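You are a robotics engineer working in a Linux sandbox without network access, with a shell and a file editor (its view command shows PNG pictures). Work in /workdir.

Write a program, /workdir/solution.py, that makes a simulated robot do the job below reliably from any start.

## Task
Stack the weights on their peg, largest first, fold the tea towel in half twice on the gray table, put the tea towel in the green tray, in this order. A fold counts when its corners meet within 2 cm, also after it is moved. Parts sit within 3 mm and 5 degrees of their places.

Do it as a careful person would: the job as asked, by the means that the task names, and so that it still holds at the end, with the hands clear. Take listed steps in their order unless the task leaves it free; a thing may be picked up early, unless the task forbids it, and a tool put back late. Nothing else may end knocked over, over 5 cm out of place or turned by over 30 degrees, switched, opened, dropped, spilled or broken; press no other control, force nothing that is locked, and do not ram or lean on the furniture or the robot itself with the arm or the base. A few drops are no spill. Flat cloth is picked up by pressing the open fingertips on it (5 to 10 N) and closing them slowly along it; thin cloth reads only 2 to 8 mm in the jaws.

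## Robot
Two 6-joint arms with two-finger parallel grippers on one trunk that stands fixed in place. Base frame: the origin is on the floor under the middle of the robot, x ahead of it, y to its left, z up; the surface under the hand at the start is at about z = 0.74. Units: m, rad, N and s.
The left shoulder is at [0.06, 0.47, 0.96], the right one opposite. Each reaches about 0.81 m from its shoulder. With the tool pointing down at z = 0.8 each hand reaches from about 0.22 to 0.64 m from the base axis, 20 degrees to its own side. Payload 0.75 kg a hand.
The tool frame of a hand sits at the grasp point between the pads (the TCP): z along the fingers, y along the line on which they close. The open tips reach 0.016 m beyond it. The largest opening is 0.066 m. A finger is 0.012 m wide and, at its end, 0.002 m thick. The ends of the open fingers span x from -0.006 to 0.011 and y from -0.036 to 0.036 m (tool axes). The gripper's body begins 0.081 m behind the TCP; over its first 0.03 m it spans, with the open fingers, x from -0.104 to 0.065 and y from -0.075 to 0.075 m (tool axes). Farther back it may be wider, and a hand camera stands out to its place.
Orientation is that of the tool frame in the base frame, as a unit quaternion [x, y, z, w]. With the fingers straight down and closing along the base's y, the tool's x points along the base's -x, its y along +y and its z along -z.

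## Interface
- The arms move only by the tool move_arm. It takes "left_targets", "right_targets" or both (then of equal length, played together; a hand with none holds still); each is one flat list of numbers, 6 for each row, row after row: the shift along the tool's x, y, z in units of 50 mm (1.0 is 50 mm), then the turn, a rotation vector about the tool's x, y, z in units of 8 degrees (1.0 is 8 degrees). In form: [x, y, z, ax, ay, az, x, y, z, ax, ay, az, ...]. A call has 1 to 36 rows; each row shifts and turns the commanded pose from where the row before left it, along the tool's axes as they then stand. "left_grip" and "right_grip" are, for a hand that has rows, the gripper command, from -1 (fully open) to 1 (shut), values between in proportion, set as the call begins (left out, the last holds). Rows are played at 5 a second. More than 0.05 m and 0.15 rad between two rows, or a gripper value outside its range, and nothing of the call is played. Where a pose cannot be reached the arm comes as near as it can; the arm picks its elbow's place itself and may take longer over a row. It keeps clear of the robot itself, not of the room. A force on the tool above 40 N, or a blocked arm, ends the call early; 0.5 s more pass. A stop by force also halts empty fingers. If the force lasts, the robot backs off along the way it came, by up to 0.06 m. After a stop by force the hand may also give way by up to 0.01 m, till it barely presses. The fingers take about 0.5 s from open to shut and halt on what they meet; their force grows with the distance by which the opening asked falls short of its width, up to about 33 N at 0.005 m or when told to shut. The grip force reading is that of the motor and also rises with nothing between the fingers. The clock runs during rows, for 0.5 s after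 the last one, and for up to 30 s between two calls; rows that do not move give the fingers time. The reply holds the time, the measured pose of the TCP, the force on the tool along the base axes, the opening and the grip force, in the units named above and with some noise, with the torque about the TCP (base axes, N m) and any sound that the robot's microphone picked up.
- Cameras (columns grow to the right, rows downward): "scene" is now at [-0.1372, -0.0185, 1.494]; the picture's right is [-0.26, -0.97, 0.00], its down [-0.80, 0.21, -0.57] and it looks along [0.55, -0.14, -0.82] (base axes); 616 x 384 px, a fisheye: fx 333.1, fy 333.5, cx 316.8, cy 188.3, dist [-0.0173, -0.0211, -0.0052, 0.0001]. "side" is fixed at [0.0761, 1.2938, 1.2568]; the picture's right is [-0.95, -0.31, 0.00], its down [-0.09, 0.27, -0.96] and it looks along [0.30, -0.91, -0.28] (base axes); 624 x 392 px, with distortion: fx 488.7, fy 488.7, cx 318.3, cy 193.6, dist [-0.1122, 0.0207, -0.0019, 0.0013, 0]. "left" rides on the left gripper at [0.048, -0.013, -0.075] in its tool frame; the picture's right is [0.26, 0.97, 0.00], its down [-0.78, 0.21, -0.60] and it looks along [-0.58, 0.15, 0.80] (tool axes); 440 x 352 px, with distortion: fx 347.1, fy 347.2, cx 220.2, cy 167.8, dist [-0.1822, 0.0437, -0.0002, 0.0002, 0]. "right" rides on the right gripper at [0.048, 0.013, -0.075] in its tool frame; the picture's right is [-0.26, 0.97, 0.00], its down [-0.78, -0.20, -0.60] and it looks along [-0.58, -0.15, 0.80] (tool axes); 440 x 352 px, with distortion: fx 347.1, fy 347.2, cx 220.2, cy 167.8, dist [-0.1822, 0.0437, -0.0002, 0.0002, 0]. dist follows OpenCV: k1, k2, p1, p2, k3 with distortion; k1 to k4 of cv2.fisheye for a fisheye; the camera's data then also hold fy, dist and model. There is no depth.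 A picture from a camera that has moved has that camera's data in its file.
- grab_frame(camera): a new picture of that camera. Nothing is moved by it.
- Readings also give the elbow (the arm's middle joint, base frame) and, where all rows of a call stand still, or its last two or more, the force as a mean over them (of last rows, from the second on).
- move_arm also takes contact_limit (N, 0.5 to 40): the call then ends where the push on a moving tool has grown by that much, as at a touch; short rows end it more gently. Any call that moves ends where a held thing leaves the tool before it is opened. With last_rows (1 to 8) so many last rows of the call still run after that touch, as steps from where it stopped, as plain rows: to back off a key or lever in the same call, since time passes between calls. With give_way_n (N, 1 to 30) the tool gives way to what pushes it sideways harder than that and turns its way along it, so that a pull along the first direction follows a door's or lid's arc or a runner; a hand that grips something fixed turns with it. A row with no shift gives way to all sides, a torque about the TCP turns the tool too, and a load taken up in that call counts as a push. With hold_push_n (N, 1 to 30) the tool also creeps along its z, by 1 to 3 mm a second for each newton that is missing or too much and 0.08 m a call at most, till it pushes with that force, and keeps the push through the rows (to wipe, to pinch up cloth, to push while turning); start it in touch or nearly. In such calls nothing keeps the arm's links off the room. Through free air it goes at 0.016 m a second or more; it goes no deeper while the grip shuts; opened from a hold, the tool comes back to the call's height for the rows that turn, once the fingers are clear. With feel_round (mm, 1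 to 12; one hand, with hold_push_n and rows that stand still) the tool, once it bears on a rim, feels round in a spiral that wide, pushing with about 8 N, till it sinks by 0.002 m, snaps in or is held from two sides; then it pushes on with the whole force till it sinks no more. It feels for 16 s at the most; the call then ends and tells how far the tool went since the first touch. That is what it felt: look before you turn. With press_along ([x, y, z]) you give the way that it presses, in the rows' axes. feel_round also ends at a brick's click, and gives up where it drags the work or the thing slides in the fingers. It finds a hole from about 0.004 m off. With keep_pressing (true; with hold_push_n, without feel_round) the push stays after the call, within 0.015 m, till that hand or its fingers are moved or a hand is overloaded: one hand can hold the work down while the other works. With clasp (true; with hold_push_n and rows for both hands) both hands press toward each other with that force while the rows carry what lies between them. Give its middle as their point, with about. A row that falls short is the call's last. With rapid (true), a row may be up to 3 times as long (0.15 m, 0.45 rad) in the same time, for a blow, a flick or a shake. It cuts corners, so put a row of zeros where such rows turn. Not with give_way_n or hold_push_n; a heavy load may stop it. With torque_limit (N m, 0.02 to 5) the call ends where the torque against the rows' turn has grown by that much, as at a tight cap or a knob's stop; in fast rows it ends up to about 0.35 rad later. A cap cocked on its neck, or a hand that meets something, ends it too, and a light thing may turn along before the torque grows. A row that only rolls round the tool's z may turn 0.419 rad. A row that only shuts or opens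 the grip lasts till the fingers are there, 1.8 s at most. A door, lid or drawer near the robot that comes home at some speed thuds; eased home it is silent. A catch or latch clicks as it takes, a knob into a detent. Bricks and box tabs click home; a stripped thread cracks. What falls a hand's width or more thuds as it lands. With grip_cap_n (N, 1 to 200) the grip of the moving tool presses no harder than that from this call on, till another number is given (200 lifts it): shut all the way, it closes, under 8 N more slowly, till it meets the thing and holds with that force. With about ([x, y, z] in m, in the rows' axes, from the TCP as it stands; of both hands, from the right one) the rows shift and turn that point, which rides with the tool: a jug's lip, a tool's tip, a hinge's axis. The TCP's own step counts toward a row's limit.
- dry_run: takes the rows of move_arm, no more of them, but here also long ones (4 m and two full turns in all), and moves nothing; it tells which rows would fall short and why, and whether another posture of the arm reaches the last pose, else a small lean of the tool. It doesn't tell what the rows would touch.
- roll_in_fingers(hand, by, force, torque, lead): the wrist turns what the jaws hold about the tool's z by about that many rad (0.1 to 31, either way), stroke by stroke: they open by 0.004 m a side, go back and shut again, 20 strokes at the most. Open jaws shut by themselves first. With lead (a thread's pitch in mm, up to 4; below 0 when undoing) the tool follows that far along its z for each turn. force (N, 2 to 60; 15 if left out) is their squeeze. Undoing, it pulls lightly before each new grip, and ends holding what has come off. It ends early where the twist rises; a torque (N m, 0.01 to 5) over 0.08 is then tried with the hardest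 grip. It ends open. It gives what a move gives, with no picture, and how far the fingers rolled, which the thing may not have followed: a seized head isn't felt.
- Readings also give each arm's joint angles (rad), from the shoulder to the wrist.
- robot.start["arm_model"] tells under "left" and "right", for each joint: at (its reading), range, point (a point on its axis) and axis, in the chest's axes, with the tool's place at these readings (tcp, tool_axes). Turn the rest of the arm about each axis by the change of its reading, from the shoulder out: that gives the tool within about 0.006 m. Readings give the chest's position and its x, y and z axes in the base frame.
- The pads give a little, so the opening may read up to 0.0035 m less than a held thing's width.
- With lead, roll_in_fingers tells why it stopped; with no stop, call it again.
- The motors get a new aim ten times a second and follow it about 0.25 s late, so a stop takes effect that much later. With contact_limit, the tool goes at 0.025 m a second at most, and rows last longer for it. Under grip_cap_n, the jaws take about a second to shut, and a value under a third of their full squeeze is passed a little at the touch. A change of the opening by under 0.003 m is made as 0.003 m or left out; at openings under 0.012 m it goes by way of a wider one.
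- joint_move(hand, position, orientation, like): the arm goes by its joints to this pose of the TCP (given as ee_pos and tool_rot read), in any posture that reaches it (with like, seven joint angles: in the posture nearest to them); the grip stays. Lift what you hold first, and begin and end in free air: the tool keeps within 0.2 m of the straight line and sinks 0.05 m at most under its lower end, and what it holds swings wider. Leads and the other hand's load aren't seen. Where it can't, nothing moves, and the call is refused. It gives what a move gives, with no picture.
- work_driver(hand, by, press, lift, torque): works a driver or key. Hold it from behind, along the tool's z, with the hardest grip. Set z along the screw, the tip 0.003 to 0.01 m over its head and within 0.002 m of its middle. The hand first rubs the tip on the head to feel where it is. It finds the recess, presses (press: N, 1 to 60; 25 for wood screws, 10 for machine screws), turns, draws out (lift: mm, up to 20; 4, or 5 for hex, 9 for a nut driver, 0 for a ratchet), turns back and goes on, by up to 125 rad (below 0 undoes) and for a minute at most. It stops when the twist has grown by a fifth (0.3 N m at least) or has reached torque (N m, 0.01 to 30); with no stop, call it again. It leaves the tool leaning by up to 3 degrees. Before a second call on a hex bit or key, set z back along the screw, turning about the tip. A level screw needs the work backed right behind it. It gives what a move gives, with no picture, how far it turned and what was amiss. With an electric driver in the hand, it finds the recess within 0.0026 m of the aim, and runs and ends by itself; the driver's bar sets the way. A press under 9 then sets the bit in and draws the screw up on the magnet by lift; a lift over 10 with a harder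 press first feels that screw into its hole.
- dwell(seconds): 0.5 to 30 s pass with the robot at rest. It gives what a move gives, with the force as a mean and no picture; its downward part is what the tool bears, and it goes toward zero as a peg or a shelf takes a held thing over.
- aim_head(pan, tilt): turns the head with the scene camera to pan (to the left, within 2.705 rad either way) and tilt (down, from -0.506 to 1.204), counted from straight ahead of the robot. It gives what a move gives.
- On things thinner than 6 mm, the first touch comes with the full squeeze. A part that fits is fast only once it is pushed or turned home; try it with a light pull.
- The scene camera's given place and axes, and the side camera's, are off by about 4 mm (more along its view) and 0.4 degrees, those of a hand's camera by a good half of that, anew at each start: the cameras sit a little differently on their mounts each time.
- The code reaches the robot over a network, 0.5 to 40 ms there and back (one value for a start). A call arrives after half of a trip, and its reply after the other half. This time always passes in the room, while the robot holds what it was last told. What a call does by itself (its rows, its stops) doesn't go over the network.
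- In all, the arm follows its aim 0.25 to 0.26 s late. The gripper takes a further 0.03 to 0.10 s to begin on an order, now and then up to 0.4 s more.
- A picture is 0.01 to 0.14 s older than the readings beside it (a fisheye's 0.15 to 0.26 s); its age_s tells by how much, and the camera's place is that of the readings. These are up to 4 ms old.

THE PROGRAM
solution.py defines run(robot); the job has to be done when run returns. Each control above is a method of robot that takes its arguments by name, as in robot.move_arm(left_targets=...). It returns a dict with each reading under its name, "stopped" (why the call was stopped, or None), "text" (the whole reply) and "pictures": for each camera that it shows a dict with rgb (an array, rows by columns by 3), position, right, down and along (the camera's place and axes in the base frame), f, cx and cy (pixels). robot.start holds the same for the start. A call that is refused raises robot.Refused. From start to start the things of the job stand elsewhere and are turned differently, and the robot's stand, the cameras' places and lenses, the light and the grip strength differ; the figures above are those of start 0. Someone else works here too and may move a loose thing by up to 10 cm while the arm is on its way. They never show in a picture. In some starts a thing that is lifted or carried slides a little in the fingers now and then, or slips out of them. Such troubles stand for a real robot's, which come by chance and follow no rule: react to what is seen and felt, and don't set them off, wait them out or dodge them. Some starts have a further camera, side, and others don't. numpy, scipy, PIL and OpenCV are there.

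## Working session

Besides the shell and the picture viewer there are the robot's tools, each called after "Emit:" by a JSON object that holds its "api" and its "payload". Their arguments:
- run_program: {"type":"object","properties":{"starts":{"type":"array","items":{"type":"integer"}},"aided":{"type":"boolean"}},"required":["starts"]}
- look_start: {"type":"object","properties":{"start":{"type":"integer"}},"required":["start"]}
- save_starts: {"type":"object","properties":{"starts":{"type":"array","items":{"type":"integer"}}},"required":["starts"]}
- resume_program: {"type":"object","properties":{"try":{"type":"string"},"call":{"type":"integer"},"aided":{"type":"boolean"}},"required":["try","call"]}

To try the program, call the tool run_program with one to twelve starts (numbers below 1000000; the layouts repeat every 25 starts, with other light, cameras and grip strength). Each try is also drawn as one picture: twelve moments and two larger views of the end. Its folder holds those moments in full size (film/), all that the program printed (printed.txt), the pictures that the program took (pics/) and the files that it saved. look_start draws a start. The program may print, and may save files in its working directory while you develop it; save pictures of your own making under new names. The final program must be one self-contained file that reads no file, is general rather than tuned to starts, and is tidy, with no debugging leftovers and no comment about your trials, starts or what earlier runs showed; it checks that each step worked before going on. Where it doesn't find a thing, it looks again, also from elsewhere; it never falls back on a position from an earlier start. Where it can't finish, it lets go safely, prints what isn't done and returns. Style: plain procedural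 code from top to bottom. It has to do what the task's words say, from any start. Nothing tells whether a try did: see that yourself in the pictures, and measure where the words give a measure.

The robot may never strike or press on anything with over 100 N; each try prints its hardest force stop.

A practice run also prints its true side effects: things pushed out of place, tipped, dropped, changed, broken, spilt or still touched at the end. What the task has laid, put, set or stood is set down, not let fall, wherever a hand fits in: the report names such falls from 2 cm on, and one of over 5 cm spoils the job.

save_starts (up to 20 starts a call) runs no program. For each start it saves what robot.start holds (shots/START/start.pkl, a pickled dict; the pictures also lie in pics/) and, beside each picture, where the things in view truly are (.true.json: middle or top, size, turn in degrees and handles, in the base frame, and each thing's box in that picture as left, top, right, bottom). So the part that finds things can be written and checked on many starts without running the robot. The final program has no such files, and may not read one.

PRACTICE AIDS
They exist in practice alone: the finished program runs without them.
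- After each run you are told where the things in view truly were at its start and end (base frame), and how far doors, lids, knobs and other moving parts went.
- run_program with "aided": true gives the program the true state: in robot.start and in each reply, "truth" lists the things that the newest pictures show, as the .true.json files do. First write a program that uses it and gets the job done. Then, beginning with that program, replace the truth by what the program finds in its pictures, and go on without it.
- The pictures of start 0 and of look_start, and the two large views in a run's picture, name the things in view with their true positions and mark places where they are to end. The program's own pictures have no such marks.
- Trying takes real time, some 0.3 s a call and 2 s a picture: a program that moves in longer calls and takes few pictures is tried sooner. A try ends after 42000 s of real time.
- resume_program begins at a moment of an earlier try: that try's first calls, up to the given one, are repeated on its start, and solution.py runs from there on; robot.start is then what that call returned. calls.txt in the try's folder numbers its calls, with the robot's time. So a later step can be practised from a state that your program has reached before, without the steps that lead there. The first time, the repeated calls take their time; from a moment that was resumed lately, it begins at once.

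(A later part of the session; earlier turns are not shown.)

```bash
cd /workdir && ls -la . src exp dev runs | head -150
```

```text
.:
total 92
drwxr-xr-x 10 agent agent  4096 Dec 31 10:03 .
drwxr-xr-x 22 root  root   4096 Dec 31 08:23 ..
drwxr-xr-x  2 agent agent  4096 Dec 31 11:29 dev
drwxr-xr-x  2 agent agent  4096 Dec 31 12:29 exp
drwxr-xr-x  2 agent agent  4096 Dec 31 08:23 pics
drwxr-xr-x 76 agent agent  4096 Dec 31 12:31 runs
drwxr-xr-x 42 agent agent  4096 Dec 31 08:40 shots
-rw-r--r--  1 agent agent 43848 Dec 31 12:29 solution.py
drwxr-xr-x  2 agent agent  4096 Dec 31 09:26 src
drwxr-xr-x  3 agent agent  4096 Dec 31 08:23 start0
drwxr-xr-x  2 agent agent  4096 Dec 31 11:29 view

dev:
total 92
drwxr-xr-x  2 agent agent  4096 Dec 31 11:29 .
drwxr-xr-x 10 agent agent  4096 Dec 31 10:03 ..
-rw-r--r--  1 agent agent   547 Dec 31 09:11 build.py
-rw-r--r--  1 agent agent  4302 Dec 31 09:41 cal007.pkl
-rw-r--r--  1 agent agent  1774 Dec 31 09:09 cfit.py
-rw-r--r--  1 agent agent  1832 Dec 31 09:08 geo.py
-rw-r--r--  1 agent agent  1311 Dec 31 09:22 hooks.py
-rw-r--r--  1 agent agent   357 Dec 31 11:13 layouts.py
-rw-r--r--  1 agent agent 26956 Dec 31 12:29 lib.py
-rw-r--r--  1 agent agent   794 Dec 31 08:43 mont.py
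-rw-r--r--  1 agent agent  1290 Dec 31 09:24 rep.py
-rw-r--r--  1 agent agent  1004 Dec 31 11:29 show.py
-rw-r--r--  1 agent agent  1231 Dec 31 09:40 t_cal.py
-rw-r--r--  1 agent agent  1264 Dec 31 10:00 t_k.py
-rw-r--r--  1 agent agent   886 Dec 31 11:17 t_lay.py
-rw-r--r--  1 agent agent  1997 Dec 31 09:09 truepose.py

exp:
total 76
drwxr-xr-x  2 agent agent 4096 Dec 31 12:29 .
drwxr-xr-x 10 agent agent 4096 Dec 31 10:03 ..
-rw-r--r--  1 agent agent 1773 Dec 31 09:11 cal1.py
-rw-r--r--  1 agent agent  894 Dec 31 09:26 cal2.py
-rw-r--r--  1 agent agent 2060 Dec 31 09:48 cloth1.py
-rw-r--r--  1 agent agent 1727 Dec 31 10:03 cloth2.py
-rw-r--r--  1 agent agent 1807 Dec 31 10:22 cloth3.py
-rw-r--r--  1 agent agent 1806 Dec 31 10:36 cloth4.py
-rw-r--r--  1 agent agent 2611 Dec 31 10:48 cloth5.py
-rw-r--r--  1 agent agent 2371 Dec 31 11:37 cloth6.py
-rw-r--r--  1 agent agent 4205 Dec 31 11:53 cloth7.py
-rw-r--r--  1 agent agent 2414 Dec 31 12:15 cloth8.py
-rw-r--r--  1 agent agent 3432 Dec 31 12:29 cloth9.py
-rw-r--r--  1 agent agent 6678 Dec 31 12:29 common.py
-rw-r--r--  1 agent agent  688 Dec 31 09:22 hyst.py
-rw-r--r--  1 agent agent 5487 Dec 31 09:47 known.py

runs:
total 304
drwxr-xr-x 76 agent agent 4096 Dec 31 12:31 .
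drwxr-xr-x 10 agent agent 4096 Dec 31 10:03 ..
drwxr-xr-x  4 agent agent 4096 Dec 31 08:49 003_start0
drwxr-xr-x  3 agent agent 4096 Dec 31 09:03 004_start2
drwxr-xr-x  4 agent agent 4096 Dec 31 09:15 005_start0
drwxr-xr-x  4 agent agent 4096 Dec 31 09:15 005_start2
drwxr-xr-x  4 agent agent 4096 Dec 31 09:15 005_start7
drwxr-xr-x  4 agent agent 4096 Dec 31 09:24 006_start0
drwxr-xr-x  4 agent agent 4096 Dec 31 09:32 007_start0
drwxr-xr-x  4 agent agent 4096 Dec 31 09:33 007_start10
drwxr-xr-x  4 agent agent 4096 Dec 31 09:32 007_start13
drwxr-xr-x  4 agent agent 4096 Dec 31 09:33 007_start15
drwxr-xr-x  4 agent agent 4096 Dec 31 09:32 007_start2
drwxr-xr-x  4 agent agent 4096 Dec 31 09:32 007_start24
drwxr-xr-x  4 agent agent 4096 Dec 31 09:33 007_start5
drwxr-xr-x  4 agent agent 4096 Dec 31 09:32 007_start7
drwxr-xr-x  4 agent agent 4096 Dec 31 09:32 007_start8
drwxr-xr-x  4 agent agent 4096 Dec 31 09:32 007_start9
drwxr-xr-x  4 agent agent 4096 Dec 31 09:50 008_start0
drwxr-xr-x  4 agent agent 4096 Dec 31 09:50 008_start10
drwxr-xr-x  4 agent agent 4096 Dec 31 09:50 008_start5
drwxr-xr-x  4 agent agent 4096 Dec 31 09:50 008_start9
drwxr-xr-x  4 agent agent 4096 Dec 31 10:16 009_start0
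drwxr-xr-x  4 agent agent 4096 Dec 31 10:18 009_start10
drwxr-xr-x  4 agent agent 4096 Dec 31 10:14 009_start2
drwxr-xr-x  4 agent agent 4096 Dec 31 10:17 009_start9
drwxr-xr-x  4 agent agent 4096 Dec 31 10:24 010_start0
drwxr-xr-x  4 agent agent 4096 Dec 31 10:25 010_start10
drwxr-xr-x  4 agent agent 4096 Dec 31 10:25 010_start2
drwxr-xr-x  4 agent agent 4096 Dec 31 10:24 010_start24
drwxr-xr-x  4 agent agent 4096 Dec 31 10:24 010_start7
drwxr-xr-x  4 agent agent 4096 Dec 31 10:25 010_start9
drwxr-xr-x  4 agent agent 4096 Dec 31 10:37 011_start0
drwxr-xr-x  4 agent agent 4096 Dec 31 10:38 011_start10
drwxr-xr-x  4 agent agent 4096 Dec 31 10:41 011_start2
drwxr-xr-x  4 agent agent 4096 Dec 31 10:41 011_start24
drwxr-xr-x  4 agent agent 4096 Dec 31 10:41 011_start7
drwxr-xr-x  4 agent agent 4096 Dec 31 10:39 011_start9
drwxr-xr-x  4 agent agent 4096 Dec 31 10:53 012_start0
drwxr-xr-x  4 agent agent 4096 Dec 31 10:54 012_start10
drwxr-xr-x  4 agent agent 4096 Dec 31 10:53 012_start2
drwxr-xr-x  4 agent agent 4096 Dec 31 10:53 012_start24
drwxr-xr-x  4 agent agent 4096 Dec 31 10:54 012_start7
drwxr-xr-x  4 agent agent 4096 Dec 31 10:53 012_start9
drwxr-xr-x  4 agent agent 4096 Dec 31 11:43 013_start0
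drwxr-xr-x  4 agent agent 4096 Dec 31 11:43 013_start10
drwxr-xr-x  4 agent agent 4096 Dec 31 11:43 013_start13
drwxr-xr-x  4 agent agent 4096 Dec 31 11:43 013_start2
drwxr-xr-x  4 agent agent 4096 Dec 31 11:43 013_start24
drwxr-xr-x  4 agent agent 4096 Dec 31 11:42 013_start5
drwxr-xr-x  4 agent agent 4096 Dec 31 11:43 013_start7
drwxr-xr-x  4 agent agent 4096 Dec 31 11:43 013_start9
drwxr-xr-x  4 agent agent 4096 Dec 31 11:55 014_start0
drwxr-xr-x  4 agent agent 4096 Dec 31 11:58 014_start10
drwxr-xr-x  4 agent agent 4096 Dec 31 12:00 014_start13
drwxr-xr-x  4 agent agent 4096 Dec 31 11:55 014_start2
drwxr-xr-x  4 agent agent 4096 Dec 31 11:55 014_start24
drwxr-xr-x  4 agent agent 4096 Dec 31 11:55 014_start5
drwxr-xr-x  4 agent agent 4096 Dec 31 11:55 014_start7
drwxr-xr-x  4 agent agent 4096 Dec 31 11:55 014_start9
drwxr-xr-x  4 agent agent 4096 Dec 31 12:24 015_start0
drwxr-xr-x  4 agent agent 4096 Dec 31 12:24 015_start10
drwxr-xr-x  4 agent agent 4096 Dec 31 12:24 015_start13
drwxr-xr-x  4 agent agent 4096 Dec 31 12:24 015_start2
drwxr-xr-x  4 agent agent 4096 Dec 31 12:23 015_start24
drwxr-xr-x  4 agent agent 4096 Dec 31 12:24 015_start5
drwxr-xr-x  4 agent agent 4096 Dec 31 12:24 015_start7
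drwxr-xr-x  4 agent agent 4096 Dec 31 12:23 015_start9
drwxr-xr-x  4 agent agent 4096 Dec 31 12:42 016_start0
drwxr-xr-x  4 agent agent 4096 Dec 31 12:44 016_start10
drwxr-xr-x  4 agent agent 4096 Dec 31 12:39 016_start13
drwxr-xr-x  4 agent agent 4096 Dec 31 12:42 016_start2
drwxr-xr-x  4 agent agent 4096 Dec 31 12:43 016_start24
drwxr-xr-x  4 agent agent 4096 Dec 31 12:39 016_start5
drwxr-xr-x  4 agent agent 4096 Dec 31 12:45 016_start7
drwxr-xr-x  4 agent agent 4096 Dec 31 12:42 016_start9

src:
total 44
drwxr-xr-x  2 agent agent 4096 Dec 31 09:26 .
drwxr-xr-x 10 agent agent 4096 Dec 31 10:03 ..
-rw-r--r--  1 agent agent  507 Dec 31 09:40 10_head.py
-rw-r--r--  1 agent agent 7175 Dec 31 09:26 20_geom.py
-rw-r--r--  1 agent agent 6162 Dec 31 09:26 30_motion.py
-rw-r--r--  1 agent agent 3099 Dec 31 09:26 35_scene.py
-rw-r--r--  1 agent agent 9981 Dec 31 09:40 40_calib.py
```

```bash
cd /workdir && cat src/10_head.py src/20_geom.py src/30_motion.py
```

```text
"""Stack the ring weights on their peg, fold the tea towel twice and lay it in the green tray."""
import cv2
import numpy as np
from scipy.linalg import block_diag
from scipy.optimize import least_squares
from scipy.spatial.transform import Rotation

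UP = np.array([0.0, 0.0, 1.0])
TABLE_Z = 0.74
OPENING = 0.066
TIP = 0.016
FINGER_CORNER = np.array([0.009, 0.033, TIP])
JOINTS = [0, 1, 3, 4, 5, 6]
REACH = 0.585
TRAY_HEIGHT = 0.03


class Trouble(Exception):
    """A step of the job could not be done."""
# ---------------------------------------------------------------- geometry

def unit(v):
    v = np.asarray(v, float)
    return v / (np.linalg.norm(v, axis=-1, keepdims=True) + 1e-12)


def turn(vector):
    return cv2.Rodrigues(np.asarray(vector, float))[0]


def turn_vector(matrix):
    return Rotation.from_matrix(matrix).as_rotvec()


def frame(position, rotation=np.eye(3)):
    pose = np.eye(4)
    pose[:3, :3], pose[:3, 3] = rotation, position
    return pose


def carry(pose, points):
    return np.asarray(points) @ pose[:3, :3].T + pose[:3, 3]


def shifted(pose, by):
    return frame(pose[:3, 3] + by, pose[:3, :3])


def between(a, b, part):
    swing = turn(part * turn_vector(b[:3, :3] @ a[:3, :3].T))
    return frame(a[:3, 3] + part * (b[:3, 3] - a[:3, 3]), swing @ a[:3, :3])


def heading(angle):
    return np.array([np.cos(angle), np.sin(angle), 0.0])


def bearing(vector):
    return np.arctan2(vector[1], vector[0])


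def attitude(yaw, lean=0.0, toward=None):
    """Tool axes with the hand camera facing `yaw` and the fingers leaning from straight down `toward` a bearing."""
    pivot = np.cross(heading(yaw if toward is None else toward), UP)
    return turn(lean * pivot) @ turn(yaw * UP) @ np.diag([-1.0, 1.0, -1.0])


# ---------------------------------------------------------------- cameras

def reported_pose(picture):
    axes = np.array([picture["right"], picture["down"], picture["along"]]).T
    return frame(picture["position"], Rotation.from_matrix(axes).as_matrix())


def project(picture, points, pose=None):
    """Pixels of base-frame points; what the lens cannot see lands far outside the picture."""
    pose = picture["pose"] if pose is None else pose
    local = (np.asarray(points) - pose[:3, 3]) @ pose[:3, :3]
    depth = np.maximum(local[..., 2], 1e-4)
    x, y, k = local[..., 0] / depth, local[..., 1] / depth, picture["dist"]
    r2 = x * x + y * y + 1e-12
    if picture["model"] == "fisheye":
        t = np.arctan(np.sqrt(r2))
        gain = t * np.polyval([k[3], k[2], k[1], k[0], 1.0], t * t) / np.sqrt(r2)
        u, v = x * gain, y * gain
    else:
        x, y, r2 = np.clip(x, -3, 3), np.clip(y, -3, 3), np.minimum(r2, 2.0)
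        gain = 1 + r2 * (k[0] + r2 * (k[1] + r2 * k[4]))
        u = x * gain + 2 * k[2] * x * y + k[3] * (r2 + 2 * x * x)
        v = y * gain + k[2] * (r2 + 2 * y * y) + 2 * k[3] * x * y
    return np.stack([u * picture["f"] + picture["cx"], v * picture["fy"] + picture["cy"]], -1)


def rays(picture, pixels, pose=None):
    pose = picture["pose"] if pose is None else pose
    lens = np.array([[picture["f"], 0, picture["cx"]], [0, picture["fy"], picture["cy"]], [0, 0, 1.0]])
    pixels, k = np.asarray(pixels, float).reshape(-1, 1, 2), np.asarray(picture["dist"], float)
    if picture["model"] == "fisheye":
        flat = cv2.fisheye.undistortPoints(pixels, lens, k)
    else:
        flat = cv2.undistortPointsIter(pixels, lens, k, None, None, (cv2.TERM_CRITERIA_COUNT, 20, 0))
    return unit(np.c_[flat.reshape(-1, 2), np.ones(len(flat))]) @ pose[:3, :3].T


def on_level(picture, pixels, z, pose=None):
    """Where the rays of these pixels meet the level plane at height z."""
    pose = picture["pose"] if pose is None else pose
    way = rays(picture, pixels, pose)
    return pose[:3, 3] + way * ((z - pose[2, 3]) / np.minimum(way[:, 2], -1e-3))[:, None]


def sample(image, pixels, outside=0):
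    pixels = np.asarray(pixels, np.float32)
    return cv2.remap(image, pixels[..., 0], pixels[..., 1], cv2.INTER_LINEAR, borderValue=(outside,) * 4)


# ---------------------------------------------------------------- arm kinematics

def make_arm(robot, hand):
    start, model = robot.start, robot.start["arm_model"][hand]
    chest = frame(start["chest position"], Rotation.from_matrix(np.array(start["chest axes"]).T).as_matrix())
    tool = chest @ frame(model["tcp"], Rotation.from_matrix(np.array(model["tool_axes"]).T).as_matrix())
    at = np.array(model["at"])[JOINTS]
    arm = dict(hand=hand, at=at, q=at.copy(), range=np.array(model["range"])[JOINTS], tool=tool,
               axes=unit(np.array(model["axis"])[JOINTS]) @ chest[:3, :3].T,
               points=carry(chest, np.array(model["point"])[JOINTS]),
               given_mount=np.linalg.inv(tool) @ reported_pose(start["pictures"][hand]),
               errors=np.zeros(14), way=np.zeros(6), trim=np.zeros(6), aim=tool)
    arm["range"][2, 0] = 0.3
    arm["shoulder"], arm["wrist"] = arm["points"][1], np.linalg.norm(tool[:3, 3] - arm["points"][4])
    take_reading(arm, start)
    return arm


def forward(arm, q):
    """Tool pose and Jacobian at these joint angles."""
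    rotation, shift, axes, points = np.eye(3), np.zeros(3), [], []
    for axis, point, angle in zip(arm["axes"], arm["points"], q - arm["at"]):
        axes.append(rotation @ axis)
        points.append(rotation @ point + shift)
        rotation = rotation @ turn(axis * angle)
        shift = points[-1] - rotation @ point
    pose = frame(shift, rotation) @ arm["tool"]
    return pose, np.vstack([np.cross(axes, pose[:3, 3] - points).T, np.transpose(axes)])


def inverse(arm, pose, q):
    """Joint angles near q that bring the tool to the pose, or as near as they can."""
    for _ in range(25):
        now, jacobian = forward(arm, q)
        miss = np.r_[pose[:3, 3] - now[:3, 3], turn_vector(pose[:3, :3] @ now[:3, :3].T)]
        if np.abs(miss).max() < 2e-5:
            break
        step = np.linalg.solve(jacobian.T @ jacobian + 1e-6 * np.eye(6), jacobian.T @ miss)
        q = np.clip(q + step * min(1.0, 0.4 / np.abs(step).max()), *arm["range"].T)
    return q


def joint_errors(q, errors):
    """True minus read joint angles: fixed offsets, and the sag of shoulder and elbow as the arm reaches out."""
    forearm = np.sin(q[1] + q[2])
    return errors[:6] + np.array([0, errors[12] * (np.sin(q[1]) + forearm - 1.3), errors[13] * (forearm - 1), 0, 0, 0])


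def true_pose(arm, q, errors=None):
    return forward(arm, q + joint_errors(q, arm["errors"] if errors is None else errors))[0]


def camera_mount(arm, errors):
    given = arm["given_mount"]
    return frame(given[:3, 3] + errors[6:9], turn(errors[9:12]) @ given[:3, :3])


def take_reading(arm, reply):
    hand = arm["hand"]
    arm["read"] = frame(reply[hand + "_ee_pos"], Rotation.from_quat(reply[hand + "_tool_rot"]).as_matrix())
    arm["q"] = inverse(arm, arm["read"], np.array(reply[hand + "_joint angles"])[JOINTS])
    arm["pose"] = true_pose(arm, arm["q"])
    arm["width"], arm["force"] = reply[hand + "_width"], np.array(reply[hand + "_ft_force"])


def overreach(arm, pose):
    """How far the wrist would be beyond its comfortable range; negative within it."""
    out = pose[:3, 3] - arm["wrist"] * pose[:3, 2] - arm["shoulder"]
    return np.linalg.norm(out) + 0.3 * max(0.0, -out[2] - 0.02) - REACH


def drawn_in(arm, pose, margin=0.01):
    """The pose, shifted toward the shoulder as far as reaching it needs."""
    for _ in range(3):
        inward = -heading(bearing(pose[:3, 3] - arm["wrist"] * pose[:3, 2] - arm["shoulder"]))
        pose = shifted(pose, max(0.0, overreach(arm, pose) + margin) * inward)
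    return pose
# ---------------------------------------------------------------- motion

def play(robot, plans, widths=None, **options):
    """Play equally long lists of aims, given as (arm, aims). Returns why the motion was stopped, or None."""
    for first in range(0, len(plans[0][1]), 36):
        call = dict(options)
        for k, (arm, aims) in enumerate(plans):
            rows = []
            for aim in aims[first:first + 36]:
                step = np.linalg.inv(arm["aim"]) @ aim
                shift, swing = step[:3, 3], turn_vector(step[:3, :3])
                part = min(1.0, 0.049 / (np.linalg.norm(shift) + 1e-9), 0.145 / (np.linalg.norm(swing) + 1e-9))
                rows += [*(part * shift / 0.05), *(part * swing / np.radians(8))]
                arm["aim"] = arm["aim"] @ frame(part * shift, turn(part * swing))
            call[arm["hand"] + "_targets"] = [round(float(v), 6) for v in rows]
            if widths is not None:
                call[arm["hand"] + "_grip"] = float(np.clip(1 - 2 * widths[k] / OPENING, -1, 1))
        reply = robot.move_arm(**call)
        stopped = reply["stopped"] or next((key for key in reply if "out of reach" in key), None)
        for arm, _ in plans:
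            take_reading(arm, reply)
            if stopped or "hold_push_n" in options:
                arm["aim"], arm["way"] = arm["read"], np.zeros(6)
        if stopped:
            return stopped
    return None


def joint_lag(q, way):
    """How far friction and gravity keep each joint from its aim, for joints that last turned this way."""
    out = np.sin(q[1] + 0.2) + np.sin(q[1] + q[2]) - 1.1
    return np.array([0.0025, 0.015 + 0.006 * out, 0.008, 0.003, 0.003, 0.003]) * way - [0, 0.003 + 0.02 * out, 0, 0, 0, 0]


def lead_aims(arm, poses):
    """Aims that take the true tool along these poses: each joint is led by as much as it lags."""
    q, aims = arm["q"], []
    for pose in poses:
        goal = inverse(arm, pose, q + joint_errors(q, arm["errors"])) - joint_errors(q, arm["errors"])
        arm["way"] = np.clip(arm["way"] + (goal - q) / 0.002, -1, 1)
        aims.append(forward(arm, np.clip(goal + joint_lag(goal, arm["way"]) + arm["trim"], *arm["range"].T))[0])
        q = goal
    return aims


def learn_trim(arm):
    """After a move through free air, note the part of the lag that joint_lag does not explain."""
    lag = inverse(arm, arm["aim"], arm["q"]) - arm["q"]
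    arm["trim"] += 0.7 * (np.clip(lag - joint_lag(arm["q"], arm["way"]), -0.06, 0.06) - arm["trim"])


def travel(robot, routes, speed=0.2, rest=1, widths=None, free=True, **options):
    """Move arms together through equally many waypoints, given as (arm, poses), easing in and out."""
    paths = [[arm["pose"]] + list(poses) for arm, poses in routes]
    legs = [max(max(np.linalg.norm(path[i + 1][:3, 3] - path[i][:3, 3]) / speed,
                    np.linalg.norm(turn_vector(path[i + 1][:3, :3] @ path[i][:3, :3].T)) / min(0.6, 6 * speed))
                for path in paths) for i in range(len(paths[0]) - 1)]
    marks = np.r_[0, np.cumsum(np.maximum(legs, 1e-6))]
    count = int(np.ceil(marks[-1] * 5)) + 1
    pace = np.minimum(1.0, 0.5 * np.minimum(np.arange(count) + 1, count - np.arange(count)))
    places = np.interp(np.cumsum(pace) / pace.sum() * marks[-1], marks, np.arange(len(marks)))
    plans = []
    for (arm, _), path in zip(routes, paths):
        index = np.minimum(places.astype(int), len(legs) - 1)
        aims = lead_aims(arm, [drawn_in(arm, between(path[i], path[i + 1], at - i), -0.008) for i, at in zip(index, places)])
        plans.append((arm, aims + aims[-1:] * rest))
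    stopped = play(robot, plans, widths, **options)
    if free and not stopped:
        for arm, _ in routes:
            learn_trim(arm)
    return stopped


def settle(robot, goals, within=0.001, tries=4):
    """Nudge hands, given as (arm, pose), till their readings show them at the pose."""
    steer = [0, 1, 4]
    for _ in range(tries):
        plans = []
        for arm, pose in goals:
            miss = pose[:3, 3] - arm["pose"][:3, 3]
            if np.linalg.norm(miss * [1, 1, 0.7]) < within:
                continue
            levers = forward(arm, arm["q"])[1][:3, steer]
            step = np.zeros(6)
            step[steer] = np.clip(np.linalg.solve(levers, miss), -0.04, 0.04)
            step[steer] *= np.abs(step[steer]) * np.linalg.norm(levers, axis=0) > 0.5 * within
            way = np.where(step == 0, arm["way"], np.clip(arm["way"] + 1.5 * np.sign(step), -1, 1))
            step += joint_lag(arm["q"], way) - joint_lag(arm["q"], arm["way"])
            arm["way"] = way
            plans.append((arm, [forward(arm, inverse(arm, arm["aim"], arm["q"]) + step)[0]] * 2))
        if not plans:
            return None
        stopped = play(robot, plans)
        if stopped:
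            return stopped
    return None


def go(robot, arm, *poses, width=None, **options):
    return travel(robot, [(arm, poses)], widths=None if width is None else [width], **options)


def set_jaws(robot, arms, width, rows=3, **options):
    return play(robot, [(arm, [arm["aim"]] * rows) for arm in arms], [width] * len(arms), **options)


def hand_picture(robot, arm):
    picture = dict(robot.grab_frame(camera=arm["hand"])["pictures"][arm["hand"]])
    picture["q"] = inverse(arm, reported_pose(picture) @ np.linalg.inv(arm["given_mount"]), arm["q"])
    picture["tool"] = true_pose(arm, picture["q"])
    picture["pose"] = picture["tool"] @ camera_mount(arm, arm["errors"])
    picture["hand"], picture["width"] = arm["hand"], arm["width"]
    return picture


def scene_picture(robot):
    picture = dict(robot.grab_frame(camera="scene")["pictures"]["scene"])
    picture["pose"] = reported_pose(picture)
    return picture


def park(robot, arms):
    """Lift the hands and take them out of the head camera's view of the table."""
    routes = []
    for arm in arms:
        lifted = shifted(arm["pose"], max(0.0, TABLE_Z + 0.17 - arm["pose"][2, 3]) * UP)
        routes.append((arm, [lifted, frame([0.27, 1.4 * arm["shoulder"][1], TABLE_Z + 0.27], attitude(0.0))]))
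    travel(robot, routes, widths=[OPENING] * len(arms))
```

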